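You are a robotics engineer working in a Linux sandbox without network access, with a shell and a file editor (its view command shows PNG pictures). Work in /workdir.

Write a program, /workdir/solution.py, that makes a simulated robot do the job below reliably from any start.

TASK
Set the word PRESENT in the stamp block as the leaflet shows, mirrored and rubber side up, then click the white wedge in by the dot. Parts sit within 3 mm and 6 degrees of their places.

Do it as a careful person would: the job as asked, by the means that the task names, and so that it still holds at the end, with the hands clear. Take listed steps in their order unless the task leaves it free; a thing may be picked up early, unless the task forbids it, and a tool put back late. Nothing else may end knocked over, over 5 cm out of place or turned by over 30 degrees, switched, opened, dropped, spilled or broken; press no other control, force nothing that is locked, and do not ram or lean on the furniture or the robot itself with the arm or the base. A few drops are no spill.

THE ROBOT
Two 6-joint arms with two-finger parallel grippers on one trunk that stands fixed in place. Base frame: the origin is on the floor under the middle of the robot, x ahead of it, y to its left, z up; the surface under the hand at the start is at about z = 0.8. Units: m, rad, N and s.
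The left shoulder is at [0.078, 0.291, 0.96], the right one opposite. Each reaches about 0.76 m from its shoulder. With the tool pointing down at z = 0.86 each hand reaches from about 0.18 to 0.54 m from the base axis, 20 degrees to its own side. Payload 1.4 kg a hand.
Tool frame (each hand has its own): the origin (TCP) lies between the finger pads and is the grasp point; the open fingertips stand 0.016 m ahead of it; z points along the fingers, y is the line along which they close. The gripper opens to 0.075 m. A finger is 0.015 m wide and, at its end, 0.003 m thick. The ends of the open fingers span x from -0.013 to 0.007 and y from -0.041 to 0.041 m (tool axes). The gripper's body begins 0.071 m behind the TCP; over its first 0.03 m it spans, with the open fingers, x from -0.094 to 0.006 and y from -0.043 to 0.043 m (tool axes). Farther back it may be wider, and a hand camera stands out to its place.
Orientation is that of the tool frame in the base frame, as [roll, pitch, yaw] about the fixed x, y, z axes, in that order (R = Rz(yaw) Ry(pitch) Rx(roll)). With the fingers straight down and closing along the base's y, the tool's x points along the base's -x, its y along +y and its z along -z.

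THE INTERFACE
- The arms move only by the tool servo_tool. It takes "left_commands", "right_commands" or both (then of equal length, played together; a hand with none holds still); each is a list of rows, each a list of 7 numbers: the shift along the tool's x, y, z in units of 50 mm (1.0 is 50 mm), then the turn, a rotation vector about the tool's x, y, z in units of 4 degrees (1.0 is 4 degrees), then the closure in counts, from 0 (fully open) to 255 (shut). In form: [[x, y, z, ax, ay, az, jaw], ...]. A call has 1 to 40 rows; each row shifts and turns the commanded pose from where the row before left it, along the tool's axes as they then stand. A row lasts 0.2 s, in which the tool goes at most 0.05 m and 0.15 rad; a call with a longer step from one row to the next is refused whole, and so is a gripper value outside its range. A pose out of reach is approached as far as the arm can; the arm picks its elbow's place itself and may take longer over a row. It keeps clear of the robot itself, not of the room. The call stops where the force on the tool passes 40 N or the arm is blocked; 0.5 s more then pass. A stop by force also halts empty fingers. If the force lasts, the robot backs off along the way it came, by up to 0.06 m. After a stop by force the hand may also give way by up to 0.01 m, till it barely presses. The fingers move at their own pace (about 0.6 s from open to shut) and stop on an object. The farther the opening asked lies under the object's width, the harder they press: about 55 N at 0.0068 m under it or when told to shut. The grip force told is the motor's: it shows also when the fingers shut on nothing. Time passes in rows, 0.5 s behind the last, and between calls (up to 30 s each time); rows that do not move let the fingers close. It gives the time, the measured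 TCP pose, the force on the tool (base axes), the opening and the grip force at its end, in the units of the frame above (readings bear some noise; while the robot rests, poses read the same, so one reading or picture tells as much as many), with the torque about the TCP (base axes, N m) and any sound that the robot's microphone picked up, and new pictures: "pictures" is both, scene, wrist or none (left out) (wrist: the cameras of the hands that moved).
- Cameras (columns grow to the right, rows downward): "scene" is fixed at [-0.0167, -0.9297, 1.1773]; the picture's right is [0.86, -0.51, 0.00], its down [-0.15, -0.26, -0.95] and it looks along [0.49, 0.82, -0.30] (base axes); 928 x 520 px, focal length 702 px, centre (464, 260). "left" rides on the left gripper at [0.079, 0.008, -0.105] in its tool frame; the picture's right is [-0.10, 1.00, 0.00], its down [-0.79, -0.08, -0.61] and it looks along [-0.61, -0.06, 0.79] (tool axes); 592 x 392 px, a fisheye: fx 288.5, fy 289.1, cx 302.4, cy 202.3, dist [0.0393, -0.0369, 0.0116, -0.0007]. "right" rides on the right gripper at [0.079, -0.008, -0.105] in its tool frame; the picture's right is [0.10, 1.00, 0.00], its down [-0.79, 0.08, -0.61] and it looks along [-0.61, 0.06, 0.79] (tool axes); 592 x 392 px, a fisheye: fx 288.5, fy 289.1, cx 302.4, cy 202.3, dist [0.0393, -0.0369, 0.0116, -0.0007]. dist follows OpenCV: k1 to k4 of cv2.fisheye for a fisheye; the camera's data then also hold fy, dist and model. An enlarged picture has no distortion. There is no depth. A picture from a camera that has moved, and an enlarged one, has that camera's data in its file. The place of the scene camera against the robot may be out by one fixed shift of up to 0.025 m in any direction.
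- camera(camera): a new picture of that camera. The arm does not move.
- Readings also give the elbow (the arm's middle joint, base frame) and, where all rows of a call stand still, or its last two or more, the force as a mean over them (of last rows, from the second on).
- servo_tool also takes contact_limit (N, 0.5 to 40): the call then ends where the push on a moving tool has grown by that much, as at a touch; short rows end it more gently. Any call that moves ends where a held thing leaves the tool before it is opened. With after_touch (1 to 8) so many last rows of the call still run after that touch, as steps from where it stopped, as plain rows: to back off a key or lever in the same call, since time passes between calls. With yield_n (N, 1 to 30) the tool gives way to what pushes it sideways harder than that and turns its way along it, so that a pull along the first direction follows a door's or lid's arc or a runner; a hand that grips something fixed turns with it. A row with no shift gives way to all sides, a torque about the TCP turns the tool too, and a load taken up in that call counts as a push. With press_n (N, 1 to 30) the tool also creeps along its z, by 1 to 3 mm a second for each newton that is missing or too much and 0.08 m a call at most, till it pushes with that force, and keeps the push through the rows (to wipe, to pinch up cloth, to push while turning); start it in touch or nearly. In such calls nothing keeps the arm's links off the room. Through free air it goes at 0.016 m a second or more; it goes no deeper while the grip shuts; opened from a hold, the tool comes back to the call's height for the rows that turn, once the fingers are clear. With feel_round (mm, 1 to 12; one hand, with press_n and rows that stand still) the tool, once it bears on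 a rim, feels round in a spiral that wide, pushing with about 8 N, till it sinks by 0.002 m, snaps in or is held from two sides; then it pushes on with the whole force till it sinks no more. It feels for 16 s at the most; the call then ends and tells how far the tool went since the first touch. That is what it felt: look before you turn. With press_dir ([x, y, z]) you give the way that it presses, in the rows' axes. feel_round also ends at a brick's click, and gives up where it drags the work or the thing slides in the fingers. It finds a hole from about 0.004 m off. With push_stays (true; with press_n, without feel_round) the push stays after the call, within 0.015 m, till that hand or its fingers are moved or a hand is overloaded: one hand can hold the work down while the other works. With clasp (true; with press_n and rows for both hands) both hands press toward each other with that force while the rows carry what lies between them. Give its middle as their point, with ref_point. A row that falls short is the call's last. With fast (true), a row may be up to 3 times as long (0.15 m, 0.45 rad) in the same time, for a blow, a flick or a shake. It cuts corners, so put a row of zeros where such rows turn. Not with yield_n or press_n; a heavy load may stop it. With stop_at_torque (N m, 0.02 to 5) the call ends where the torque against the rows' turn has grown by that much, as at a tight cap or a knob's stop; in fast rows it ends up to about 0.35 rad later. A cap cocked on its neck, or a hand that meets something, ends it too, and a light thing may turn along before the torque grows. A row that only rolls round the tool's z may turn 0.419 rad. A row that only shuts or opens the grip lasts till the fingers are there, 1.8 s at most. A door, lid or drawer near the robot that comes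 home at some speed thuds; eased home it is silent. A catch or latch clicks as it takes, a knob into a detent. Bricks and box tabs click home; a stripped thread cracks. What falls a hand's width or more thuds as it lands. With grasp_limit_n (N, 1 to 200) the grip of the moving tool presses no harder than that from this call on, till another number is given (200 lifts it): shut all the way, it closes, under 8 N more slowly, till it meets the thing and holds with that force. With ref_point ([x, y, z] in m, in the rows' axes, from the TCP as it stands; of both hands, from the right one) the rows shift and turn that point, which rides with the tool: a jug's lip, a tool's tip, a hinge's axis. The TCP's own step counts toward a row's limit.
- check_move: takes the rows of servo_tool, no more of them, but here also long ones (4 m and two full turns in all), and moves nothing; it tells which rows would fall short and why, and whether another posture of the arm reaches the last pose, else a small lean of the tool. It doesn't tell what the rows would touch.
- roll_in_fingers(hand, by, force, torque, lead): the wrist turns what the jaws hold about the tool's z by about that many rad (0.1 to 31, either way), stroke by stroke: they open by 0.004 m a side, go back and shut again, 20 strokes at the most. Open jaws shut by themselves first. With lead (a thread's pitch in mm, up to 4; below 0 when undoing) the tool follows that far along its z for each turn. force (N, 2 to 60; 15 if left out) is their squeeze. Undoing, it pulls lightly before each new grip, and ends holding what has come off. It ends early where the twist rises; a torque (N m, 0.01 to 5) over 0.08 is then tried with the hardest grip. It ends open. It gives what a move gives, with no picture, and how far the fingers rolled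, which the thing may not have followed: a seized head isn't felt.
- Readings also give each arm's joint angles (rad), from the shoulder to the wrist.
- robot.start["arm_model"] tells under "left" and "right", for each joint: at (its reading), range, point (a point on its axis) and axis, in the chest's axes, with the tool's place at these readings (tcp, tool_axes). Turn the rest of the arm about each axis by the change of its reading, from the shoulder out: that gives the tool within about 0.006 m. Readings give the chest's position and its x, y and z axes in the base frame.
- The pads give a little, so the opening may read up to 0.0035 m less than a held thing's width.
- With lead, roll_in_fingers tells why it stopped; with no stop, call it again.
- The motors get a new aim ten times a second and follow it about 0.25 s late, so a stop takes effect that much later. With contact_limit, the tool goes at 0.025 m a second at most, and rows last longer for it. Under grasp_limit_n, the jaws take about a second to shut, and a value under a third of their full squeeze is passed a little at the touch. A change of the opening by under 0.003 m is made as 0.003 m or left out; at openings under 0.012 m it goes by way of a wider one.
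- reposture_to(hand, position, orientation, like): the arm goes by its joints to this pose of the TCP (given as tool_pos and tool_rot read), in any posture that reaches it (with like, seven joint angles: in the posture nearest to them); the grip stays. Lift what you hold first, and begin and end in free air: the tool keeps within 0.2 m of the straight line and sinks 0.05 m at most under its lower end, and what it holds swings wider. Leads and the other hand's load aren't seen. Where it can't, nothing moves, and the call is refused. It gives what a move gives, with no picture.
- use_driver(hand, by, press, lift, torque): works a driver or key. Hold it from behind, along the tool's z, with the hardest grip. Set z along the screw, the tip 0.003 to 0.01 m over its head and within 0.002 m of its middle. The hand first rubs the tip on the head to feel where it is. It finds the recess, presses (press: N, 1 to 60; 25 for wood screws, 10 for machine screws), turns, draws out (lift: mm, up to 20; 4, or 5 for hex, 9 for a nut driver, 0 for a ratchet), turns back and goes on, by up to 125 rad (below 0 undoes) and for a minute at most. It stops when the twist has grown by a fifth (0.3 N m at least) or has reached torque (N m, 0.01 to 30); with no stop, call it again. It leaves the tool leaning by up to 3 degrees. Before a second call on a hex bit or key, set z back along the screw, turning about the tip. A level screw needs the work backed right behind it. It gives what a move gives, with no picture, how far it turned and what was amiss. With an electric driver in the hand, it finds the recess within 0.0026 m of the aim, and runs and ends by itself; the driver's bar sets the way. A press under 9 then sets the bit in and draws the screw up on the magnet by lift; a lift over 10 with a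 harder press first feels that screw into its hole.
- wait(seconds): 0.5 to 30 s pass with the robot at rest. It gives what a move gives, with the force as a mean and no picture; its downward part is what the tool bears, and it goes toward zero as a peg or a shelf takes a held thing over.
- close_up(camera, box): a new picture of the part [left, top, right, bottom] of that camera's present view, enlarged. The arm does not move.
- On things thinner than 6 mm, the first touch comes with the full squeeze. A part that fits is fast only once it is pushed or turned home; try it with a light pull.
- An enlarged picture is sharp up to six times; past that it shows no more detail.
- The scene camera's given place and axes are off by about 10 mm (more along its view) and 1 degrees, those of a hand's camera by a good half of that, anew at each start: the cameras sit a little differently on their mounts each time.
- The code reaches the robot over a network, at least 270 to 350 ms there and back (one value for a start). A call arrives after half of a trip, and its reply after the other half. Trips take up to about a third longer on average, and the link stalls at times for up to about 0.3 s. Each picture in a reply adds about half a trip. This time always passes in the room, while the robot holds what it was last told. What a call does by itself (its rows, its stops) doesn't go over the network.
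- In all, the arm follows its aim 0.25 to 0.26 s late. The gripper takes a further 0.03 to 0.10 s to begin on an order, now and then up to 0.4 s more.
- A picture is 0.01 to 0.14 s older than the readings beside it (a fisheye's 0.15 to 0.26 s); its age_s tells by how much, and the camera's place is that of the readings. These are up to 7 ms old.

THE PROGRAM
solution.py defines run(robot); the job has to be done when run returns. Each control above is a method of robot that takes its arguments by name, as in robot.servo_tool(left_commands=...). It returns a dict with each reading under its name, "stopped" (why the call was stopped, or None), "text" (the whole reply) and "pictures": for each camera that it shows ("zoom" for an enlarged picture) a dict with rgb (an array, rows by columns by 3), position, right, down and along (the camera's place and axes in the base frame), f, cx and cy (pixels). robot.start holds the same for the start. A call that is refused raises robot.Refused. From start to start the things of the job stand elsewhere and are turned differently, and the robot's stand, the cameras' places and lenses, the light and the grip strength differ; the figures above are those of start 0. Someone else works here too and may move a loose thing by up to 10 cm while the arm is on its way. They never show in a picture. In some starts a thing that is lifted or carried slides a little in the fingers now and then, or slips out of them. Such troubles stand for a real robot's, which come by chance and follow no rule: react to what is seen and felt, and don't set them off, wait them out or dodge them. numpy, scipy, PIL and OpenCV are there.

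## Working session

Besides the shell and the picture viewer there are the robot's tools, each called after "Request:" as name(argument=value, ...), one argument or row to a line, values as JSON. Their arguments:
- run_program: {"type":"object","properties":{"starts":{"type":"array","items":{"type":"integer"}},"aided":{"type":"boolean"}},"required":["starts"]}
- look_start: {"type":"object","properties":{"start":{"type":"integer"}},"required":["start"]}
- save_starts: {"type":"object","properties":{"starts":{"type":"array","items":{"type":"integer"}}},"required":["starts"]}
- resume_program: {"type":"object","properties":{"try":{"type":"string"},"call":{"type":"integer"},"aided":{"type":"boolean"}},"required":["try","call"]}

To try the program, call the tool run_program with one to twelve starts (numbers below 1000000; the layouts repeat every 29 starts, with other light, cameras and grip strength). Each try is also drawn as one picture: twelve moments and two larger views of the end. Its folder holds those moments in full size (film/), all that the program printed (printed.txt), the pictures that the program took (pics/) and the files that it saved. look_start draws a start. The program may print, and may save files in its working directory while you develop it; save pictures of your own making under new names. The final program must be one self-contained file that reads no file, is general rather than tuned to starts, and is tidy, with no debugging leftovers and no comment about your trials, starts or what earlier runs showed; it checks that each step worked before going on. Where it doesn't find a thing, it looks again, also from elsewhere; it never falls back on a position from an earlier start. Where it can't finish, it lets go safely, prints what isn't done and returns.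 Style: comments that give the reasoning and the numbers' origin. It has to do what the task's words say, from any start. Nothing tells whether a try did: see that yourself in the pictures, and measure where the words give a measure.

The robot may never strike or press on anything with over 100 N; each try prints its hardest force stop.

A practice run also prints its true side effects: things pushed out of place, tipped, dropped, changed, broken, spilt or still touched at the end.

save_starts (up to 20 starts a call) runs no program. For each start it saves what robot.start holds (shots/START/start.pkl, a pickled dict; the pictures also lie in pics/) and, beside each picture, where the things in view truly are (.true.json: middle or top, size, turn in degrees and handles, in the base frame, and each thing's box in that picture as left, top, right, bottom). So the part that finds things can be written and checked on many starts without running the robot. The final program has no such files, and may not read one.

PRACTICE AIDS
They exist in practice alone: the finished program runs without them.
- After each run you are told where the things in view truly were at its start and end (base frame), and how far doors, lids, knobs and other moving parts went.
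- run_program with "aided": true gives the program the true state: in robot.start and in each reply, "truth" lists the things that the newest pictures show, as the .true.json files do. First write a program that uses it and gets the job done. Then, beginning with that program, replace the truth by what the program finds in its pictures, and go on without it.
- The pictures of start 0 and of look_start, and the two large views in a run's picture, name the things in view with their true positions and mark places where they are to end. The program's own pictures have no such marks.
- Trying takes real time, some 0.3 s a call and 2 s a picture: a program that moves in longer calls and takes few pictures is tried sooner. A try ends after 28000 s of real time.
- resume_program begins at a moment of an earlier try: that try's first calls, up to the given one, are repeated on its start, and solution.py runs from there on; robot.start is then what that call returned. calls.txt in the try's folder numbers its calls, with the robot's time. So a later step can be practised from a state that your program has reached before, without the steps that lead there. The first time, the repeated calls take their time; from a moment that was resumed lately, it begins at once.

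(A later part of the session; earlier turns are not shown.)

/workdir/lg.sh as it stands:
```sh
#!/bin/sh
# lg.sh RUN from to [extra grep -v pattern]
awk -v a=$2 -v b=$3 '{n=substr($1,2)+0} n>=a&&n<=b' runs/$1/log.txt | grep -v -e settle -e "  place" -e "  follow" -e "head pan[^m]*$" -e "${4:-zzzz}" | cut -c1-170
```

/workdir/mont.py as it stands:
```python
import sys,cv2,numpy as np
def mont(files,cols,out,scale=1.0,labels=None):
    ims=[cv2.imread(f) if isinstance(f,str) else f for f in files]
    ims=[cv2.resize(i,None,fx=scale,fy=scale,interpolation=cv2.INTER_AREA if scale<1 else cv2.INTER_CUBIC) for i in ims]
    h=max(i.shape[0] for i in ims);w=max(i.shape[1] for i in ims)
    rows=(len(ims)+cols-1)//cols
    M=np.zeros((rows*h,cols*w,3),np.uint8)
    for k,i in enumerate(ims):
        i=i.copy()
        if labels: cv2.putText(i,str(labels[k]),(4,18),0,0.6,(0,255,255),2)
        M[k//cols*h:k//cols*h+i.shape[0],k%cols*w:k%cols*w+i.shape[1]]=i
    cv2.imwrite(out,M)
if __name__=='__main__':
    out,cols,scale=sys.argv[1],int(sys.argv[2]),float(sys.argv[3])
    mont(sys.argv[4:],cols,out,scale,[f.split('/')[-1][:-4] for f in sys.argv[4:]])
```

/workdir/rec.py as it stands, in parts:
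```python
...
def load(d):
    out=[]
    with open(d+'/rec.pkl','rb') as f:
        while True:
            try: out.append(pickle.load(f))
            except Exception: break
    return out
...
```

```bash
cd /workdir && ./lg.sh 024_start151 0 350 | grep "adopt\|gone\|seat E\|SETB" | cut -c1-150 | head -90; cat src/5_scene.py
```

```text
[22 39]   adopt T 0.53 (-95.7 -128.5 -12.0) yaw -117 tilt 0 ERR [-38.7  -8.5  -0. ] dyaw 175 ttilt 0
[22 39]   adopt E 0.49 (-182.5 -19.9 -21.0) yaw 129 tilt 0 ERR [-51.5  20.1  -9. ] dyaw -7 ttilt 0
[22 39]   adopt E 0.48 (-21.0 246.5 -18.2) yaw 72 tilt 90 ERR [-9.  48.5 -6.2] dyaw 15 ttilt 0
[22 39]   adopt P 0.56 (-76.9 205.1 -12.0) yaw 149 tilt 0 ERR [-28.9  46.1  -0. ] dyaw -3 ttilt 0
[22 39]   adopt L 0.53 (-139.1 29.3 -12.3) yaw -96 tilt 8 ERR [-47.1  29.3  -0.3] dyaw -1 ttilt 0
[22 39]   adopt A 0.54 (-122.9 242.9 -19.9) yaw -81 tilt 5 ERR [-32.9  52.9  -7.9] dyaw -3 ttilt 0
[25 53]   gone E [-0.183 -0.02  -0.021]
[25 53]   gone L [-0.139  0.029 -0.012]
[25 53]   adopt R 0.53 (-85.8 61.2 -12.0) yaw -131 tilt 0 ERR [-0.8  0.2 -0. ] dyaw -1 ttilt 0
[26 53]   adopt E 0.86 (-11.7 198.0 -12.0) yaw 57 tilt 0 ERR [ 0.3 -0.  -0. ] dyaw 0 ttilt 0
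[28 53]   adopt L 0.83 (-92.0 -1.3 -12.0) yaw -93 tilt 0 ERR [ 0.  -1.3  0. ] dyaw 2 ttilt 0
[30 62]   gone T [-0.096 -0.129 -0.012]
[30 62]   adopt T 0.55 (-56.3 -120.4 -12.0) yaw 70 tilt 0 ERR [ 0.7 -0.4 -0. ] dyaw 2 ttilt 0
[30 62]   adopt S 0.58 (-131.4 -224.9 -11.6) yaw 78 tilt 5 ERR [ 0.6 -0.9  0.4] dyaw 3 ttilt 0
[31 62]   adopt wedge 0.73 (18.0 -152.4 -16.9) yaw -51 tilt 90 ERR [ 1.  -0.4  0.1] dyaw -19 ttilt 90
[35 71]   adopt N 0.59 (59.3 -211.7 -12.0) yaw 30 tilt 0 ERR [ 1.3 -0.7 -0. ] dyaw -179 ttilt 0
[37 75]   adopt T 0.76 (-56.8 -119.8 -12.1) yaw 68 tilt 0 ERR [ 0.2  0.2 -0.1] dyaw -0 ttilt 0
[40 81]   adopt S 0.68 (-132.3 -224.6 -12.1) yaw 74 tilt 0 ERR [-0.3 -0.6 -0.1] dyaw -1 ttilt 0
[58 105]   adopt T 0.65 (-110.0 -162.1 -12.1) yaw 88 tilt 0 ERR [ 0.  -0.1 -0.1] dyaw -1 ttilt 0
[89 153]   gone P [-0.077  0.205 -0.012]
[117 204]   adopt P 0.50 (-49.0 160.4 -12.0) yaw 159 tilt 0 ERR [-1.   1.4 -0. ] dyaw 7 ttilt 0
[133 234]   adopt P 0.48 (-48.0 159.1 -12.0) yaw 150 tilt 0 ERR [ 1.   0.1 -0. ] dyaw -2 ttilt 0
[153 270]   gone E [-0.021  0.246 -0.018]
[153 270]   adopt R 0.70 (-84.5 60.8 -12.1) yaw -131 tilt 0 ERR [ 0.5 -0.2 -0.1] dyaw -1 ttilt 0
[153 270]   gone A [-0.123  0.243 -0.02 ]
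[153 270]   adopt A 0.75 (-89.9 190.9 -12.1) yaw -79 tilt 0 ERR [ 0.1  0.9 -0.1] dyaw -1 ttilt 0
[158 280]   adopt E 0.72 (-128.2 -39.2 -12.0) yaw 132 tilt 0 ERR [-0.2  0.8 -0. ] dyaw 1 ttilt 0
[160 284]   adopt E 0.67 (-127.6 -40.4 -12.1) yaw 129 tilt 0 ERR [ 0.4 -0.4 -0.1] dyaw -2 ttilt 0
[187 329] seat E 0.95 expected 0.95 True (0.3 20.8 3.0) yaw -90 tilt 0 ERR [ 0.3 -1.2  1. ] dyaw 1 ttilt 0 
[189 338]   adopt E 0.48 (-9.0 -2.3 12.0) yaw -101 tilt 131 ERR [ -9.  -24.3  10. ] dyaw -10 ttilt 0
[198 362]   gone E [-0.009 -0.002  0.012]
[206 376]   adopt E 0.56 (-7.9 14.7 12.0) yaw -91 tilt 0 ERR [-7.9 -7.3 10. ] dyaw -0 ttilt 0
[231 426]   adopt E 0.69 (-111.8 119.2 -12.0) yaw 164 tilt 0 ERR [-0.8  0.2 -0. ] dyaw -2 ttilt 0
[234 426] seat E 0.39 expected 0.24 False (-4.8 26.6 10.0) yaw -179 tilt 14 ERR [106.2 -92.4  22. ] dyaw 15 ttilt 0 
[240 439] seat E 0.44 expected 0.27 False (-0.0 38.2 3.0) yaw -90 tilt 0 ERR [111.  -80.8  15. ] dyaw 104 ttilt 0 
[281 527]   adopt E 0.82 (-110.5 119.3 -12.2) yaw 165 tilt 0 ERR [ 0.5  0.3 -0.2] dyaw -1 ttilt 0
[282 527] SETBACK no camera can be brought to see that place
[296 554]   adopt E 0.57 (-11.7 198.9 -12.0) yaw 61 tilt 0 ERR [ 0.3  0.9 -0. ] dyaw 4 ttilt 0
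[296 554]   adopt R 0.70 (-84.3 61.9 -12.0) yaw -128 tilt 0 ERR [ 0.7  0.9 -0. ] dyaw 2 ttilt 0
[296 554]   adopt P 0.49 (-47.5 160.5 -12.0) yaw 148 tilt 0 ERR [ 0.5  1.5 -0. ] dyaw -4 ttilt 0
[296 554]   adopt L 0.70 (-91.8 0.7 -12.0) yaw -94 tilt 0 ERR [ 0.2  0.7 -0. ] dyaw 1 ttilt 0
[303 577]   adopt R 0.72 (-84.5 61.0 -12.1) yaw -130 tilt 0 ERR [ 0.5  0.  -0.1] dyaw -0 ttilt 0
[303 577]   adopt E 0.69 (-111.0 119.4 -12.1) yaw 165 tilt 0 ERR [-0.   0.4 -0.1] dyaw -1 ttilt 0
[303 577]   adopt A 0.74 (-89.7 191.1 -12.0) yaw -79 tilt 0 ERR [ 0.3  1.1 -0. ] dyaw -1 ttilt 0
[305 582]   adopt P 0.62 (-47.8 160.0 -12.0) yaw 156 tilt 0 ERR [ 0.2  1.  -0. ] dyaw 4 ttilt 0
[312 596]   adopt L 0.74 (-91.6 -0.3 -12.1) yaw -94 tilt 0 ERR [ 0.4 -0.3 -0.1] dyaw 1 ttilt 0
[334 630] seat E 0.96 expected 0.96 True (0.4 20.2 3.1) yaw -90 tilt 0 ERR [ 0.4 -0.8  1.1] dyaw 0 ttilt 0 
[336 636]   adopt S 0.52 (-131.2 -225.5 -12.0) yaw -106 tilt 0 ERR [ 0.8 -1.5 -0. ] dyaw 179 ttilt 0
[336 636]   adopt E 0.54 (-12.9 11.3 12.0) yaw -86 tilt 0 ERR [-12.9  -9.7  10. ] dyaw 4 ttilt 0
# ---------------------------------------------------------------------------------------------
# Finding the fingers, the block, the leaflet and the loose parts
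# ---------------------------------------------------------------------------------------------

# A finger's outline as its camera sees it (tool frame, y from the finger's inner face): down the
# outer front edge, across the tip and back up the inner rear edge.
FINGER_OUTLINE = np.array([[7.6, 20.3, -45], [6.5, 7.6, -11.7], [6.0, 3.0, 16], [6.0, 0.4, 16],
                           [-6.7, 0.4, 16.3], [-31.5, 0.4, -18]]) / 1000


def fit_mount(picture, side, opening):
    """The camera's true pose in the tool frame, from the open fingers' outlines; None if unclear."""
    corners = FINGER_OUTLINE + [0, opening / 2, 0]
    edges = np.vstack([segment(a, b, 0.002) for a, b in zip(corners, corners[1:])])
    edges = np.vstack([edges, edges * [1, -1, 1, -1, 1, -1]])
    view = View(picture, nominal_mount(side), [])
    light = view.tone.mean(2)
    pixels, normals = view.edge_normals(np.eye(4), edges)
    inward = view.pixels(np.c_[np.full(len(edges), -0.005), np.sign(edges[:, 1]) * (opening / 2 + 0.006),
                               np.full(len(edges), -0.02)]) - pixels
    outward = -np.sign(np.median((inward * normals).sum(1)))
    # The mount may be out by some 5 mm, and by more along the view: try all shifts to 3 times that.
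    shifts = grid(np.arange(-14, 15), np.arange(-14, 15), np.arange(-24, 25, 3)) / 1000 @ view.pose[:3, :3].T
    places, beside = view.pixels(edges[::3, :3] + shifts[:, None]), 1.5 * outward * normals[::3]
    contrast = (sample(light, places + beside) - sample(light, places - beside)).clip(-1, 3).mean(1)
    T = pose(p=shifts[contrast.argmax()])
    for reach in (3, 2, 1.5, 1.5):
        pixels, normals = view.edge_normals(T, edges)
        offsets = np.arange(-reach - 1, reach + 1.1, 0.25)
        rise = np.gradient(profiles(light, pixels, normals, offsets), axis=1) * 4 * outward
        offset, steepness = nearest_peak(rise, offsets, reach)
        slopes = view.edge_slopes(T, edges, pixels, normals)
        step, _ = robust_step(slopes, offset, 0.3 * ramp(steepness, 0.1, 1), reach / 5,
                              firmness([0.02] * 3 + [0.01] * 3), untwist(inv(T)))
        T = T @ twist(step)
    fitting = (np.abs(offset - slopes @ step) < 0.5) & (steepness > 0.3)
    return inv(T) @ view.pose if fitting.mean() > 0.65 else None


def plan_view(view, xs, ys, z):
    """The picture laid onto a level plane, rows along x: its points, colours and what is seen."""
    points = grid(xs, ys, [z])
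    shape = (len(xs), len(ys))
    return (points.reshape(shape + (3,)), sample(view.rgb, view.pixels(points)).reshape(shape + (3,)),
            view.sees(points).reshape(shape))


def guess_block(view):
    """Likely poses of the block in a view posed in the base frame: a reddish bar on a yellowish board."""
    cell = 0.004
    points, rgb, seen = plan_view(view, np.arange(0.15, 0.85, cell), np.arange(-0.55, 0.55, cell), 0.8 - TABLE_Z - 0.01)
    logs = np.log(rgb + 6)
    red = (logs[..., 0] - logs[..., 1]).clip(0, 0.45)
    yellow = (logs[..., 0] - logs[..., 2]).clip(0, 0.45)
    red, yellow = (np.where(seen, m, m[seen].mean()).astype(np.float32) for m in (red, yellow))
    found = []
    for yaw in rad(np.arange(-30, 31, 6)):
        x, y, _ = (grid(np.arange(-45, 46), np.arange(-72, 73), [0]) * cell @ rot(2, yaw)).T.reshape(3, 91, 145)
        score = 0
        for image, outside in ((red, np.maximum(np.abs(x) - BLOCK_X, np.abs(y) - BLOCK_Y)),
                               (yellow, np.maximum(np.abs(x - BOARD_MID) - BOARD_X, np.abs(y) - BOARD_Y))):
            inner, ring = outside < 0, (outside > 0.005) & (outside < 0.035)
            score = score + cv2.filter2D(image, -1, (inner / inner.sum() - ring / ring.sum()).astype(np.float32))
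        best = np.unravel_index(score.argmax(), score.shape)
        found.append((score[best], pose(rot(2, yaw), points[best] + 0.01 * UP)))
    return [T for _, T in ranked(found)[:3]]


def slide_along(view, T, solids, spread):
    """The long edges fit as well at any shift along the slot, so the short ones are tried at each."""
    edges = FIXTURE.edges[FIXTURE.short]
    edges = edges[~hidden(view.eye, apply(T, edges[:, :3]), carried(T, solids))]
    shifts = np.arange(-80, 81) * 0.0005
    poses = T @ pose(p=np.outer(shifts, (0, 1, 0)))
    points = apply(poses, edges[:, :3])
    pixels = view.pixels(points)
    across = unit(view.pixels(apply(poses, edges[:, :3] + 1e-4 * edges[:, 3:])) - pixels)[..., ::-1] * [0.7, -0.7]
    steepness = norm(sample(view.tone, pixels + across) - sample(view.tone, pixels - across), axis=-1) / 1.4
    seen = view.sees(points.reshape(-1, 3)).reshape(steepness.shape)
    votes = (seen * (ramp(steepness, 0.1, 0.6) - 0.3)).sum(1)
    # A shift has to win six points more than staying does, and yet more if it is beyond the spread.
    return poses[(votes - 6 * ramp(np.abs(shifts), 0, 0.004) - 0.15 * (shifts / spread) ** 2).argmax()]


def fit_fixture(view, covariance, solids, rough, ends):
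    """How the block and board seem displaced in a view, the covariance of that, and the share of
    their edges that fit. If rough, their colours first draw the fit in from 30 pixels away.
    Without ends, only the edges along the slot are used."""
    T, prior = np.eye(4), np.linalg.inv(covariance)
    logs = np.log(view.tone ** 2 + 4)
    red, yellow = (logs[..., 0] - logs[..., 1]).clip(0, 0.45), (logs[..., 0] - logs[..., 2]).clip(-0.1, 0.4)
    for reach in (30, 24, 16, 10) * rough + (6, 4, 5, 3, 3):
        if reach == 5 and ends:
            T = slide_along(view, T, solids, np.sqrt(covariance[1, 1]))
        ok = view.sees(apply(T, FIXTURE.edges[:, :3]), carried(T, solids)) & (ends | ~FIXTURE.short)
        if reach > 6:                              # only where the block and the board end
            far = (np.cross(FIXTURE.edges[:, 3:], UP) * (view.eye - FIXTURE.edges[:, :3])).sum(1) < 0
            ok &= np.isin(FIXTURE.names, ("foot", "board foot")) | np.isin(FIXTURE.names, ("rim", "board")) & far
        if ok.sum() < 30:
            return np.eye(4), covariance, 0.0
        edges = FIXTURE.edges[ok]
        pixels, normals = view.edge_normals(T, edges)
        if reach > 6:
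            offsets = np.arange(-reach - 5.0, reach + 5.5)
            of_board = np.isin(FIXTURE.names[ok], ("board", "board foot"))[:, None]
            sums = np.where(of_board, *(profiles(m, pixels, normals, offsets) for m in (yellow, red))).cumsum(1)
            rise = (sums[:, :-10] + sums[:, 10:] - 2 * sums[:, 5:-5]) / 5
            offset, height = nearest_peak(rise, offsets[5:-5] + 0.5, reach)
            weights, scale = ramp(height, 0, 0.12) ** 2, reach / 6
        else:
            offset, steepness = find_edges(view, pixels, normals, reach)
            weights, scale = ramp(steepness, 0, 0.6) ** 2, reach / 4
        slopes = view.edge_slopes(T, edges, pixels, normals)
        # Neighbouring points of an edge err alike, so five count as one.
        step, information = robust_step(slopes, offset, weights / 5, scale, prior, untwist(inv(T)))
        T = T @ twist(step)
    fits, short = (np.abs(offset - slopes @ step) < 1) & (weights > 0.1), FIXTURE.short[ok]
    # Overexposure may wash the board's outline out; that does not count against the fit.
    counted = fits | ~(np.isin(FIXTURE.names[ok], ("board", "board foot")) & (sample(view.rgb, pixels)[:, 1] > CUT_OFF))
    share = min((fits[kind].sum() + 4) / (counted[kind].sum() + 5) for kind in (short, ~short))
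    return T, np.linalg.inv(information), share


# The leaflet's stand (origin in the middle of its foot): a sheet that leans back by 30 degrees.
LEAFLET_FOOT, LEAFLET_LENGTH, LEAFLET_HALF = -0.099, 0.309, 0.21
# Its brown drawings of the block, as corners in mm: to the left of its middle, and up the sheet.
LEAFLET_DRAWINGS = [[(192, 212), (102, 201), (105, 173), (194, 187)], [(87, 200), (-203, 200), (-203, 152), (87, 160)],
                    [(197, 77), (118, 69), (124, 17), (197, 26)], [(88, 103), (-48, 87), (-45, 45), (90, 63)],
                    [(-62, 88), (-199, 88), (-199, 49), (-62, 49)]]


def find_leaflet(views):
    """The pose of the leaflet's stand beside the board, and how well its drawings match."""
    across, up, _ = grid(np.arange(-200, 201, 12), np.arange(8, 240, 12), [0]).T
    brown = np.array([any(cv2.pointPolygonTest(np.float32(d), (a, u), False) > 0 for d in LEAFLET_DRAWINGS)
                      for a, u in zip(across, up)]) * 1.0
    sheet = np.c_[LEAFLET_FOOT + up / 2000, across / 1000, 0.002 + up / 1000 * np.cos(rad(30))]
    centre = np.array([-0.04, -0.5, 0.0])
    for span in ((0.13, 0.12, 0.27), (0.02, 0.02, 0.05)):
        places = centre + grid(*(np.linspace(-s, s, 13) for s in span))
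        poses = pose(rot(2, places[:, 2]), np.c_[places[:, :2], np.full(len(places), TABLE_Z)])
        points = apply(poses, sheet)
        match = 0
        for view in views:
            pixels = view.pixels(points)
            chroma, brightness = view.chroma(sample(blur(view.rgb, 1.5), pixels))
            height, width = view.rgb.shape[:2]
            seen = (brightness > -1.3) & (np.abs(pixels - [width / 2, height / 2]) < [width / 2, height / 2]).all(-1)
            looks_brown = ramp(chroma[..., 0], 0.06, 0.18)
            match = match + (seen * (looks_brown - 0.3) * (brown - brown.mean())).mean(1) / brown.var()
        centre = places[match.argmax()]
    return poses[match.argmax()], match.max()


def colour_spots(view, colours, solids):
    """For each colour, the places on or round the board where the picture shows a patch of it
    that is about as large as a part. The wedge (None) stands out only against the bare board."""
    cell = 0.002
    points, rgb, seen = plan_view(view, np.arange(-0.26, 0.2, cell), np.arange(-0.36, 0.36, cell), -0.016)
    found = {}
    for colour in colours:
        patch = view.likeness(rgb, colour)[BODY] * seen
        if colour is None:
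            behind = view.eye + (points - view.eye) * (BOARD_Z - view.eye[2]) / (-0.016 - view.eye[2])
            patch *= (ground(behind) > TABLE_Z) * (norm(view.chroma(rgb)[0], axis=-1) < 0.2)
            patch[patch > 0] *= ~hidden(view.eye, points[patch > 0], solids, 0.002)
            patch = cv2.morphologyEx(patch, cv2.MORPH_OPEN, np.ones((3, 3)))
        if colour == "orange":                     # the block's brown is much the same hue
            block = hidden(view.eye, (points - 0.007 * UP).reshape(-1, 3), FIXTURE.solids[1:], 0.002)
            patch *= 1 - 0.8 * block.reshape(seen.shape)
        amount = blur(patch, 0.008 / cell)
        peaks = (amount == cv2.dilate(amount, np.ones((11, 11)))) & (amount > 0.1)
        found[colour] = points[peaks][np.argsort(-amount[peaks])[:3]]
    return found
```

```bash
cd /workdir && cat src/4_find.py; sed -n 128,167p src/2_things.py
```

```text
# ---------------------------------------------------------------------------------------------
# Finding a part's pose
# ---------------------------------------------------------------------------------------------

def resting_turns(leaning):
    """Orientations 15 degrees apart: flat on each face and, if leaning, also resting on an edge."""
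    tilts = rad(np.arange(0, 360, 15 if leaning else 90))
    turns = np.concatenate([rot(0, tilts), rot(1, tilts), rot(1, np.pi / 2) @ rot(2, tilts)])
    turns = turns[np.unique(turns[:, 2].round(3) + 0.0, axis=0, return_index=True)[1]]
    return (rot(2, rad(np.arange(0, 360, 15)))[:, None] @ turns).reshape(-1, 3, 3)


def lean(T):
    """The angle by which a part is off resting flat on a face."""
    return np.arccos(np.abs(T[..., 2, :3]).max(-1).clip(0, 1))


def flattened(T, up=UP):
    """The pose turned the shortest way until a face looks straight up."""
    along = up @ T[:3, :3]
    axis = np.abs(along).argmax()
    about = unit(np.cross(T[:3, axis] * np.sign(along[axis]), up))
    turn = Rotation.from_rotvec(about * np.arccos(min(1, abs(along[axis])))).as_matrix()
    return pose(turn @ T[:3, :3], T[:3, 3])


def by_a_step(point, radius):
    """Whether a part within radius (mm) of the point could lean on a step of the ground."""
    span = np.linspace(-1, 1, 5) * (radius + 14) / 1000
    return np.ptp(ground(point + grid(span, span, [0]))) > 0


def facing(part, eyes):
    """For eyes in the part's frame: which edges show, which of them border it, and how squarely
    each spot is seen."""
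    turned = np.einsum("...ei,efi->...ef", unit(eyes[..., None, :] - part.edges[:, :3]), part.faces) > 0.05
    one, both = turned[..., 0] != turned[..., 1], turned.all(-1)
    shown = np.select([part.kinds == CORNER, part.kinds == LETTER_TOP], [one | both, one & turned[..., 1]], both)
    square = np.einsum("...si,si->...s", unit(eyes[..., None, :] - part.spots), part.normals).clip(0)
    return shown, one & (part.kinds == CORNER), square


def feature_maps(view, part, axes, distance, half, solids):
    """A square of the picture, as a camera with these axes would show it at a pixel to the
    millimetre: four maps of likeness, then eight of straight sharp edges, one for each direction."""
    span = (np.arange(6 * half + 3) - 3 * half - 1) / 3000          # worked out three times finer
    points = view.eye + np.stack(np.broadcast_arrays(span, span[:, None], distance), -1) @ axes.T
    pixels = view.pixels(points)
    tone = sample(view.tone, pixels)
    size = (2 * half + 1,) * 2
    maps = [cv2.resize(m, size, interpolation=cv2.INTER_AREA) for m in view.likeness(tone ** 2 - 4, part.colour)]
    dx, dy = (cv2.Sobel(tone, -1, *order, scale=1 / 8) for order in ((1, 0), (0, 1)))
    for angle in np.arange(8) * np.pi / 8:
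        c, s = np.cos(angle), np.sin(angle)
        y, x = np.mgrid[-6:7, -6:7]
        line = np.exp(-0.5 * ((x * c + y * s) / 0.6) ** 2 - 0.5 * ((y * c - x * s) / 3) ** 2)
        line = (line / line.sum()).astype(np.float32)
        across = norm(cv2.filter2D(dy * np.float32(c) - dx * np.float32(s), -1, line.T[::-1]), axis=-1)
        along = cv2.filter2D(norm(dx * np.float32(c) + dy * np.float32(s), axis=-1), -1, line.T[::-1])
        sharp = (across - blur(across, 4)).clip(0)                  # leaves out soft shadows
        maps.append(blur(cv2.dilate(sharp / (sharp + along + 0.02), np.ones((3, 3))), 1.5)[1::3, 1::3])
    maps = np.array(maps, np.float32)
    seen = view.sees(points[1::3, 1::3].reshape(-1, 3), solids).reshape(size)
    return np.where(seen, maps, np.float32([0.5] * 4 + [0.2] * 8)[:, None, None])


def rough_poses(view, part, turns, near, radius, solids=()):
    """Slides the part in each orientation over the picture as a template, within radius (mm) of a
    point. Gives each one's best score and pose; how far off it is, this cannot tell."""
    ahead = unit(near - view.eye)
    right = unit(np.cross(ahead, view.pose[:3, 1]))
    axes, distance = np.c_[right, np.cross(ahead, right), ahead], norm(near - view.eye)
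    half = radius + 24                             # no part reaches 24 mm from its middle
    maps = feature_maps(view, part, axes, distance, half, solids)

    def project(points):
        local = points @ np.swapaxes(turns, 1, 2) @ axes
        return local[..., :2] * 1000 * distance / (distance + local[..., 2:])

    shown, border, square = facing(part, (view.eye - near) @ turns)
    places = project(part.edges[:, :3])
    along = project(part.edges[:, :3] + 1e-4 * part.edges[:, 3:]) - places
    direction = np.round(np.arctan2(along[..., 1], along[..., 0]) * 8 / np.pi).astype(int) % 8
    length = shown * norm(along, axis=-1)
    terms = [(places, 4 + direction, length / length.sum(1, keepdims=True)),
             (project(part.spots), part.shows, square / square.sum(1, keepdims=True) * (1 if part.colour else 0.3))]
    if part.colour:
        terms.append((places + 2 * unit(places), OUTSIDE, 0.6 * border / border.sum(1, keepdims=True)))
    side = 2 * half + 1
    cells = np.hstack([(kind * side + half + at[..., 1].round()) * side + half + at[..., 0].round()
                       for at, kind, _ in terms]).astype(int)
    weights = np.hstack([weight for _, _, weight in terms])
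    rows, columns = np.nonzero(weights)
    used, which = np.unique(cells[rows, columns], return_inverse=True)
    templates = sparse.csr_matrix((weights[rows, columns].astype(np.float32), (rows, which)))
    shifts = np.array([s for s in product(range(-radius, radius + 1), repeat=2) if np.hypot(*s) <= radius])
    scores = templates @ maps.ravel()[used[:, None] + shifts @ [1, side]]
    rays = np.c_[shifts[scores.argmax(1)] / 1000, np.full(len(turns), distance)] @ axes.T
    return scores.max(1), pose(turns, view.eye + rays)


def difference(part, A, B):
    """How far the part's corners lie apart between two poses."""
    corners = grid((-1, 1), (-1, 1), (-1, 1)) * part.half
    twins = [corners, corners * [-1, -1, 1]][:1 + part.symmetric]
    return min(norm(apply(A, corners) - apply(B, twin), axis=-1).max() for twin in twins)


def ranked(entries):
    """Tuples that begin with a score, the highest first."""
    return sorted(entries, key=lambda entry: -entry[0])


def distinct(part, found):
    """Pairs of score and pose, the best first, without those that nearly repeat a better one."""
    kept = []
    for score, T in ranked(found):
        if all(difference(part, T, other) > 0.005 for _, other in kept):
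            kept.append((score, T))
    return kept


def shown_edges(view, part, T, solids):
    """The indices of the part's edge points that the view shows, and which of them border it."""
    eye = apply(inv(T), [view.eye])[0]
    shown, border, _ = facing(part, eye)
    shown &= ~hidden(eye, part.edges[:, :3], part.pieces)
    shown[shown] = view.sees(apply(T, part.edges[shown, :3]), solids)
    return np.flatnonzero(shown), border[shown]


def match_edges(view, part, T, solids, reach):
    """Looks within reach (mm) of each shown edge point for an edge with the right colours on its
    two sides. Gives the points, the offsets (mm), their slopes, how clear each find is and how much
    it counts."""
    shown, border = shown_edges(view, part, T, solids)
    edges, kinds, (wall, floor) = part.edges[shown], part.kinds[shown], np.swapaxes(part.faces[shown], 0, 1)
    scale = view.scale(T[:3, 3])
    pixels, normals = view.edge_normals(T, edges)
    # The normals are to point away from the body's colour, or away from the dark letter.
    inward = np.select([kinds[:, None] == PLATE_FOOT, kinds[:, None] == LETTER_FOOT],
                       [wall - floor, floor - wall], -wall - floor)
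    normals *= -np.sign(((view.pixels(apply(T, edges[:, :3] + 1e-4 * inward)) - pixels) * normals).sum(1))[:, None]

    width = (0.55 if part.colour else 1.1) * scale                 # pixels; the wedge's edges are faint but long
    reach, beside = max(1.5, reach * scale), max(1.5, width)
    step = max(0.5, reach / 14)
    side = int(np.ceil(beside / step))
    count = int(np.ceil(reach / step)) + 1
    offsets = np.arange(-count - side, count + side + 1) * step
    tones = profiles(view.tone, pixels, normals, offsets, 1.1 * width)
    slope = norm(np.gradient(tones, step, axis=1), axis=-1)
    steepness = slope[:, side:-side]
    body, light = view.likeness(tones ** 2 - 4, part.colour)[BODY], np.log(tones.mean(-1))
    inner, outer = body[:, :-2 * side], body[:, 2 * side:]
    crease, letter = ((kinds == CORNER) & ~border)[:, None], (kinds >= LETTER_FOOT)[:, None]
    if part.colour:
        right = np.where(crease, inner * outer, inner * (1 - 0.85 * outer))
        right = np.where(letter, (1 - inner) * ramp(light[:, 2 * side:] - light[:, :-2 * side], 0, 0.12), right)
        worth = np.where(crease[:, 0], 0.4, 1)     # light may fall alike on the two faces of a crease
    else:
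        # The white wedge takes on the tints round it, and the paper is white too. But its edges
        # are sharp, which shadows and the marks on the paper are not.
        right = 0.6 + 0.4 * np.where(crease, np.maximum(inner, outer), inner * (1 - 0.5 * outer))
        steepness = (steepness - 0.65 * (slope[:, :-2 * side] + slope[:, 2 * side:])).clip(0)
        # The crease of a face seen edge-on would only count that face's outline twice.
        sight = unit(apply(inv(T), [view.eye]) - edges[:, :3])
        square = np.minimum((sight * wall).sum(1), (sight * floor).sum(1))
        worth = np.where(crease[:, 0], 0.8 * ramp(square, 0.08, 0.25), 1)
    offset, _ = nearest_peak(steepness * (0.03 + right), offsets[side:-side], 0.7 * reach)
    at = np.arange(len(offset)), np.round(offset / step).astype(int).clip(-count, count) + count
    clarity = ramp(steepness[at] / view.grain, 1.5, 5) * ramp(right[at], 0.05, 0.5)
    slopes = view.edge_slopes(T, edges, pixels, normals)
    return apply(T, edges[:, :3]), offset / scale, slopes / scale, clarity, worth * min(1, scale / 3)


def fit_part(view, part, T, rule, prior, solids, reaches=(2.5, 1.5, 1.0, 0.7)):
    """The pose near T whose edges fit the picture, drawn by prior to the pose that rule(T) gives."""
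    for reach in reaches:
        _, offsets, slopes, clarity, worth = match_edges(view, part, T, solids, reach)
        R, aim = T[:3, :3], rule(T)
        slopes = (slopes.reshape(-1, 2, 3) @ R.T).reshape(-1, 6)
        pull = untwist(pose(aim[:3, :3] @ R.T, aim[:3, 3] - T[:3, 3]))
        step, _ = robust_step(slopes, offsets, 0.3 * clarity * worth, reach / 3, prior, pull)
        T = pose(twist(step)[:3, :3] @ R, T[:3, 3] + step[:3])
    return T


def fit_resting(view, part, T, solids):
    """Refines the pose of a part that lies on the ground, flat or leaning as it is in T."""
    if lean(T) > 0.05:
        T = fit_part(view, part, T, part.settled, firmness((0.01, 0.01, 0.002, 0.2, 0.2, 0.3)), solids)
    if lean(T) <= 0.05:
        T = fit_part(view, part, T, lambda A: part.settled(flattened(A)),
                     firmness((0.01, 0.01, 0.0005, 0.01, 0.01, 0.3)), solids)
    return T


def count_edges(view, part, T, solids):
    """How many of the part's edge points the picture shows just where this pose has them, how
    many it plainly lacks, and how many are in view. Along the ground, edges may fade in the shade."""
    points, offsets, _, clarity, worth = match_edges(view, part, T, solids, 1.0)
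    offsets = np.abs(offsets) * min(1, view.scale(T[:3, 3]) / 2)
    near = ramp(offsets, 0.6, 0.25) if part.colour else ramp(offsets, 0.45, 0.15)
    raised = points[:, 2] > apply(T, part.skin)[:, 2].min() + 0.0012
    return clarity * near @ worth, (1 - clarity) * raised @ worth, worth.sum()


def edge_share(view, part, T, solids):
    found, _, total = count_edges(view, part, T, solids)
    return found / (total + 8)                     # a few points alone prove little


def face_share(view, part, T, solids):
    """The share of a stamp's faces that show in their colours, which have to end at its outline."""
    _, border, weights = facing(part, apply(inv(T), [view.eye])[0])
    rim = apply(T, part.edges[border, :3])
    ahead, outward = unit(T[:3, 3] - view.eye), rim - T[:3, 3]
    points = np.vstack([apply(T, part.spots), rim + 0.0015 * unit(outward - np.outer(outward @ ahead, ahead))])
    shows, weights = np.r_[part.shows, np.full(len(rim), OUTSIDE)], np.r_[weights, np.full(len(rim), 0.5)]
    right = view.likeness(sample(view.rgb, view.pixels(points)), part.colour)[shows, np.arange(len(points))]
    weights *= view.sees(points, solids) * min(1, view.scale(T[:3, 3]) / 3)
    return right @ weights / (weights.sum() + 4)


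def merit(view, part, T, solids):
    """One score for a resting pose. Leaning is less likely than lying flat."""
    if part.colour:                                # faces count only as far as edges bear them out
        edges = edge_share(view, part, T, solids)
        score = (edges + min(face_share(view, part, T, solids), edges + 0.25)) / 2
    else:
        # The wedge's box fits either way round, and by shares it would do as well to leave the taper
        # unexplained. Hence a sum, scaled so that its top's 36 points alone come to 0.6. A wide
        # picture is too coarse for lacking edges to tell anything.
        found, lacking, _ = count_edges(view, part, T, solids)
        score = 0.34 + (found - lacking * ramp(view.scale(T[:3, 3]), 2, 4)) / 140
    return score - 0.03 * (lean(T) > 0.1)


def locate(view, part, near, radius, solids):
    """Resting poses within radius (mm) of a point, as pairs of score and pose, the best first."""
    def refined(T):
        T = fit_resting(view, part, T, solids)
        return merit(view, part, T, solids), T

    leaning, eye = by_a_step(near, radius), view.eye
    scores, poses = rough_poses(view, part, resting_turns(leaning), near, radius)
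    starts = []
    for T in poses[np.argsort(0.02 * (lean(poses) > 0.1) - scores)[:400]]:
        ray = T[:3, 3] - eye
        for _ in range(3):                         # along the line of sight, onto what it rests on
            T[:3, 3] = eye + ray * (part.settled(T)[2, 3] - eye[2]) / ray[2]
        if all(difference(part, T, other) > 0.005 for other in starts):
            starts.append(T)
            if len(starts) == (16 if leaning else 7):
                break
    found = ranked(map(refined, starts))
    # The same box may also lie the other way round.
    return distinct(part, found + [refined(found[0][1] @ pose(rot(axis, np.pi))) for axis in range(3)])


def locate_held(view, part, tool, held, solids):
    """How well a held part's edges fit and its pose in the tool frame, given where it was before."""
    def refine(start, spread, reaches):
        T = fit_part(view, part, start, lambda _: start, firmness(spread, tool[:3, :3]), solids, reaches)
        return edge_share(view, part, T, solids), inv(tool) @ T

    before = tool @ held
    stayed = refine(before, (0.0005, 0.0005, 0.0005, 0.01, 0.015, 0.01), (1.2, 0.7, 0.7))
    # Between flat pads it can only slide along them and turn about the line of closing.
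    play = 0.02 if np.abs(held[1, :3]).max() > 0.97 else 0.15
    turns = (tool @ pose(rot(1, rad(np.arange(-60, 61, 6)))) @ held)[:, :3, :3]
    scores, poses = rough_poses(view, part, turns, before[:3, 3], 10, solids)
    starts = [before, *poses[np.argsort(-scores)[:4]]]
    if stayed[0] < 0.7:                            # the block's colour can mislead the template
        aside = unit(np.cross(tool[:3, 1], view.eye - before[:3, 3]))
        starts += [pose(R, before[:3, 3] + shift * aside) for R in turns[6:15:2] for shift in (-0.004, 0, 0.004)]
    slid = [refine(T, (0.003, 0.001, 0.003, play, 0.1, play), (2, 1.5, 1, 0.7, 0.7)) for T in starts]
    # In the shadow over the slot a false pose can gain a tenth, the more the farther it may go;
    # a true slip gains far more.
    gains = [score - stayed[0] - 0.08 - 10 * difference(part, now, held) for score, now in slid]
    return slid[np.argmax(gains)] if max(gains) > 0 else stayed


def locate_near(view, part, T, solids):
    """Score and pose of a part that still lies as in T, but may seem shifted by the arm's error.
    It is not put back on the ground: from a flat angle that would magnify the error."""
    shifted = rough_poses(view, part, T[None, :3, :3], T[:3, 3], 8, solids)[1][0]
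    prior = firmness((0.0015, 0.0015, 0.0015, 0.02, 0.02, 0.08))
    poses = [fit_part(view, part, start, lambda _: start, prior, solids) for start in (T, shifted)]
    return ranked((merit(view, part, A, solids), A) for A in poses)[0]
        spots = [(grid(spread * (a - inset), spread * (b - inset), [-c]), -UP, BODY)]
        for s in (1, -1):
            spots += [(grid([s * a], spread * b, heights), (s, 0, 0), BODY),
                      (grid(spread * a, [s * b], heights), (0, s, 0), BODY)]
            if colour:
                spots += [(grid([s * (a - 0.001)], spread * b, [0.0098]), (s, 0, 0), PLATE),
                          (grid(spread * a, [s * (b - 0.001)], [0.0098]), (0, s, 0), PLATE)]
        if not colour:
            spots.append((grid(spread * a, spread * b, [top]), UP, BODY))
        if loops:
            points = grid(np.linspace(0.0018 - a, a - 0.0018, 9), np.linspace(0.0018 - b, b - 0.0018, 12), [0])
            inside = np.array([[cv2.pointPolygonTest(loop * 1e3, (x * 1e3, y * 1e3), True) for loop in loops]
                               for x, y, _ in points])             # in mm
            inside = (inside * ([1] + [-1] * (len(loops) - 1))).min(1)
            spots += [(points[inside > 0.3] + c * UP, UP, RUBBER), (points[inside < -0.5] + 0.011 * UP, UP, PLATE)]
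        self.spots = np.vstack([points for points, _, _ in spots])
        self.normals = np.vstack([np.tile(normal, (len(points), 1)) for points, normal, _ in spots])
        self.shows = np.concatenate([[shows] * len(points) for points, _, shows in spots])

    @property
    def on_block(self):
        return self.pose is not None and not self.lost and ground(self.pose[:3, 3]) > CLEAT_Z

    def settled(self, T):
        """The pose raised or lowered until the part rests on what is under it."""
        points = apply(T, self.skin * 0.999)
        T = T.copy()
        T[..., 2, 3] += (ground(points) - points[..., 2]).max(-1)
        return T


def finger_solids(opening):
    """The gripper as far as it shows in its own camera (tool frame)."""
    # Sections of a finger: z, front x, back x, thickness.
    sections = [(0.016, 0.006, -0.006, 0.003), (-0.012, 0.007, -0.027, 0.008), (-0.062, 0.008, -0.07, 0.027)]
    solids = [solid(grid((-0.094, 0.008), (-0.06, 0.06), (-0.1, -0.058)))]
    for s, pair in product((1, -1), zip(sections, sections[1:])):
        solids.append(solid([[x, s * y, z] for z, front, back, thick in pair for x in (front, back)
                             for y in (opening / 2, opening / 2 + thick)]))
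    return solids
```

```bash
cd /workdir && grep " place \|leaflet" runs/024_start151/log.txt | head -24 | cut -c1-140; grep " place left" runs/024_start151/log.txt | sed -n 5,30p | cut -c1-140; cat gp.py; cat rec.py
```

```text
[10 14]   place left dazzled share 0.52 rough [-25.3  58.9  -6.7   3.7  44.5 180.9]
[10 14]   place left dazzled share 0.52 rough [-11.8  27.1  -8.1 -10.8  41.3  82.1]
[10 14]   place left dazzled share 0.50 rough [-39.2  85.3  -7.5  14.   50.6 269.4]
[12 17]   place left dazzled share 0.48 rough [-24.3  29.8  21.3  25.3  25.1  95.8]
[12 17]   place left dazzled share 0.47 rough [-15.    5.4   8.4  29.3  12.1  89. ]
[12 17]   place left dazzled share 0.69 rough [-30.2 -17.9  11.   53.4  49.1  39.9]
[13 17]   place right  share 0.28 rough [19.7 74.1  1.7 14.7 -3.1 84.9]
[17 28]   place right  share 0.89 rough [ 24.5 -25.7  -4.8 -10.9 -65.9 -57.2]
[19 32]   place right  share 0.89 rough [ -9.4 -14.7  -3.3  12.7   4.1  -3.2]
[19 32] leaflet [-0.055 -0.473] 0.4625320417376635
[21 36]   place right  share 0.79  [ 0.4  2.1 -0.3 -1.6  4.7 -4.8]
[22 39] leaflet [-0.055 -0.473] 1.0345200678108326
[25 53]   place right  share 0.77  [10.1 -3.1  2.   7.8 10.3  2. ]
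[30 62]   place right  share 0.93  [ 0.4 -1.1 -0.7  1.3  0.6  8.2]
[35 71]   place right  share 0.96 rough [-6.8 -0.4  0.2  5.7 -5.2 -5.9]
[37 75]   place right  share 0.88  [ 1.   0.8 -0.4 -2.   0.7  1.7]
[40 81]   place right  share 0.95  [ 0.5 -0.4 -0.1 -2.4  0.  -0.6]
[44 87]   place right  share 0.95  [ 0.2 -1.6  1.3  0.8  3.5  3.4]
[49 93]   place right  share 0.97  [-0.9 -0.6 -1.  -1.8 -1.6  2. ]
[52 96]   place right  share 0.88  [ 0.2 -1.1 -0.5  2.2  0.9  1.5]
[58 105]   place right  share 0.96  [ 0.7 -0.7  0.9  0.8  2.7  1.3]
[61 112]   place right  share 0.90  [-0.   2.6  1.2 -4.9  3.  -6.3]
[65 117]   place right  share 0.79  [ 0.9  0.4  1.  -3.2  1.1  1.1]
[71 124]   place right  share 0.77  [ 0.7 -0.3 -0.2  1.2  0.9  2.3]
[12 17]   place left dazzled share 0.47 rough [-15.    5.4   8.4  29.3  12.1  89. ]
[12 17]   place left dazzled share 0.69 rough [-30.2 -17.9  11.   53.4  49.1  39.9]
[149 259]   place left dazzled no fit
[299 566]   place left dazzled no fit
[480 898]   place left dazzled no fit
[690 1285]   place left dazzled no fit
[720 1347]   place left dazzled no fit
[827 1544]   place left dazzled no fit
[949 1769]   place left dazzled no fit
[956 1779]   place left dazzled no fit
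[1025 1908]   place left dazzled no fit
# gp.py cols scale run:call ... -> m1.png
import rec,sys,cv2,numpy as np
from mont import mont
ims=[];C={}
for a in sys.argv[3:]:
    d,k=a.split(':'); d=d if 'start' in d else sorted(__import__('glob').glob('runs/*_start'+d))[-1][5:]
    if d not in C: C={d:rec.load('runs/'+d)}
    p=list(rec.decode(C[d][int(k)][2])['pictures'].values())[0]; ims.append(np.ascontiguousarray(p['rgb'][:,:,::-1]))
mont(ims,int(sys.argv[1]),'m1.png',float(sys.argv[2]),sys.argv[3:])
"""dev wrapper: logs every call+reply (pictures by file reference) and redirects prints to log.txt"""
import pickle,sys,os,glob,time,numpy as np,cv2,traceback
NOW=[0,0.]; TRUE={}; LIMIT=[2000]
STD=('stopped','text','t','truth','pictures','taken')
def note(r):
    if 'truth' in r and r.get('pictures'):
        TRUE['all']=r['truth']
        for t in r['truth']:
            if t['name']=='stamp block': TRUE['B']=(np.array(t['centre'])+[0,0,.012],t['yaw'])
    odd={k:v for k,v in r.items() if k not in STD and not k.startswith(('left_','right_','chest','head pan','stops so')) and 'times; it' not in k and 'joints allow' not in k}
    if odd or r.get('stopped'): print('[%d] ODD'%NOW[0],r.get('stopped'),odd)
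GLARE={}
exec(open('/workdir/glare.txt').read())
def glare(r,cam=None):
    side,g=GLARE.get(int(os.getcwd().split('start')[-1]),(None,1))
    for k,p in r.get('pictures',{}).items():
        if side and side in (k,cam): p['rgb']=(p['rgb']*float(g)).clip(0,254).astype(np.uint8)
class Rec:
    def __init__(s,robot):
        s._r=robot; s.start=robot.start; s.Refused=robot.Refused; s._f=open('rec.pkl','wb'); s._n=0; s.n=0
        glare(s.start); s._dump('start',{},s.start)
    def _dump(s,name,kw,r):
        r=dict(r); pics={}
        for k,p in r.get('pictures',{}).items():
            p=dict(p); p['rgb']=cv2.imencode('.png',p['rgb'],[cv2.IMWRITE_PNG_COMPRESSION,1])[1]; pics[k]=p
        r['pictures']=pics
        pickle.dump((name,kw,r),s._f); s._f.flush()
    def note(s,**kw): pickle.dump(('note',kw,{'pictures':{}}),s._f)
    def __getattr__(s,name):
        f=getattr(s._r,name)
        def g(**kw):
            s.n+=1
            try: r=f(**kw)
            except s.Refused as e:
                s._dump(name,kw,{'refused':str(e)}); print('REFUSED',name,e); raise
            glare(r,kw.get('camera')); NOW[0]=s.n; NOW[1]=r.get('t',NOW[1]); s._dump(name,kw,r); note(r)
            if NOW[1]>LIMIT[0]: raise RuntimeError('dev time limit')
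            return r
        return g
def load(d):
    out=[]
    with open(d+'/rec.pkl','rb') as f:
        while True:
            try: out.append(pickle.load(f))
            except Exception: break
    return out
def decode(r):
    r=dict(r); r['pictures']={k:dict(p,rgb=cv2.imdecode(p['rgb'],1)) for k,p in r['pictures'].items()}; return r
def wrap(fn):
    def run(robot):
        out=sys.stdout; sys.stdout=open('log.txt','w',buffering=1); t=time.time(); c=time.process_time()
        try: fn(Rec(robot))
        except Exception: traceback.print_exc(file=sys.stdout); print(traceback.format_exc()[-600:],file=out)
        finally:
            print('real %.0f s, cpu %.0f s, %d MB'%(time.time()-t,time.process_time()-c,__import__('resource').getrusage(0).ru_maxrss/1e3)); sys.stdout.close(); sys.stdout=out
            print(''.join(open('log.txt').readlines()[-2:])[-300:])
    return run

class Replay:
    """plays a recorded try back to the program"""
    class Refused(Exception): pass
    class End(BaseException): pass
    def __init__(s,d,stop=10**9):
        s.L=[x for x in load(d) if x[0]!='note']; s.start=decode(s.L[0][2]); s.n=0; s.stop=stop
    def __getattr__(s,name):
        def g(**kw):
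            s.n+=1
            if s.n>=len(s.L) or s.n>s.stop: raise s.End('end')
            n,k,r=s.L[s.n]
            if n!=name: raise s.End('diverged at %d: %s for %s'%(s.n,name,n))
            if 'refused' in r: raise s.Refused(r['refused'])
            NOW[0]=s.n; NOW[1]=r.get('t',NOW[1]); note(r); return decode(r)
        return g
```

```bash
cd /workdir && grep " place left" runs/023_start113/log.txt | head -8 | cut -c1-120; echo; grep " place left" runs/023_start212/log.txt | head -8 | cut -c1-120; echo; grep " place left" runs/024_start123/log.txt | head -8 | cut -c1-120; echo;  grep " place left" runs/023_start124/log.txt | head -6 | cut -c1-120; python3 - <<'E'
import rec
for d in ('024_start151','023_start113','023_start212'):
    L=rec.load('runs/'+d)
    print(d,[(i,x[0]) for i,x in enumerate(L[:16]) if x[0]=='camera'])
E
python3 gp.py 2 1 024_start151:10 024_start151:12 023_start113:10 023_start212:10
```

```text
[10 16]   place left dazzled share 0.80 rough [-14.9   0.3   7.7 -24.8  32.3  22.9]
[13 27]   place left dazzled share 0.88 rough [ 3.7 -0.2 -2.9  3.   1.8 -1.6]
[15 32]   place left dazzled share 0.86  [ 0.3  0.  -1.6 -1.3 -2.  -1. ]
[17 36]   place left  share 0.84  [ 0.4  0.5 -0.5  1.1  1.9 -1. ]
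[19 43]   place left dazzled share 0.90  [ 0.3 -1.4 -0.3  0.2  0.2  6.3]
[59 121]   place left dazzled share 0.77  [-0.4  3.2 -2.3 -3.1 -1.8  3.7]
[63 126]   place left dazzled share 0.83  [-0.2  0.1 -0.7 -0.8 -0.3  0.7]
[67 131]   place left dazzled share 0.91  [ 0.2 -0.1 -0.   0.3 -0.2 -0.9]

[10 15]   place left dazzled share 0.65 rough [ 30.3  10.3  -7.2  34.5 -54.8 -20.2]
[10 15]   place left dazzled share 0.53 rough [ 20.6  13.7  -1.9   2.9 -58.3  57.7]
[10 15]   place left dazzled share 0.46 rough [ 18.2  45.3  -2.7  33.5 -57.8 170.5]
[12 18]   place left dazzled share 0.76 rough [ 29.6  22.4 -24.3  50.4 -51.9 -21.2]
[15 31]   place left dazzled share 0.84 rough [-11.6   1.6  -3.1  15.8   7.   12.3]
[17 34]   place left dazzled share 0.28 long [ 0.1  2.   0.7 -3.5  0.9  2.9]
[19 38]   place left dazzled share 0.90  [-0.9 -0.4  0.5  7.2 -6.   1.1]
[21 44]   place left dazzled share 0.75 rough [ -2.2   6.9  -0.1 -19.8  -4.8   6.2]

[10 15]   place left dazzled share 0.93 rough [  3.1  36.2  -4.1   8.9 -30.1 141.2]
[13 27]   place left dazzled share 0.92 rough [  1.8 -19.6   0.5  26.4 -10.6  -2.5]
[15 30]   place left dazzled share 0.93  [ 2.2 -2.  -1.6  6.9 -5.2 -9.2]
[296 543]   place left dazzled share 0.90  [ 3.3  4.   1.3 -7.2  1.4  1.3]

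[10 17]   place left dazzled no fit
[10 17]   place left dazzled no fit
[10 17]   place left dazzled share 0.93 rough [-24.4  33.4   5.   68.4 -15.3 295.6]
[13 29]   place left dazzled share 0.90 rough [ 7.4 -4.7 -3.7 13.8  3.  -1.4]
[15 34]   place left dazzled share 0.94  [-0.5  0.6 -0.2  3.5  5.4 -2.4]
[17 37]   place left dazzled share 0.87  [-1.1  2.4 -1.6  3.   1.   0.6]
024_start151 [(6, 'camera'), (8, 'camera'), (10, 'camera'), (12, 'camera'), (13, 'camera')]
023_start113 [(6, 'camera'), (8, 'camera'), (10, 'camera'), (11, 'camera'), (13, 'camera'), (15, 'camera')]
023_start212 [(6, 'camera'), (8, 'camera'), (10, 'camera'), (12, 'camera'), (13, 'camera'), (15, 'camera')]
```

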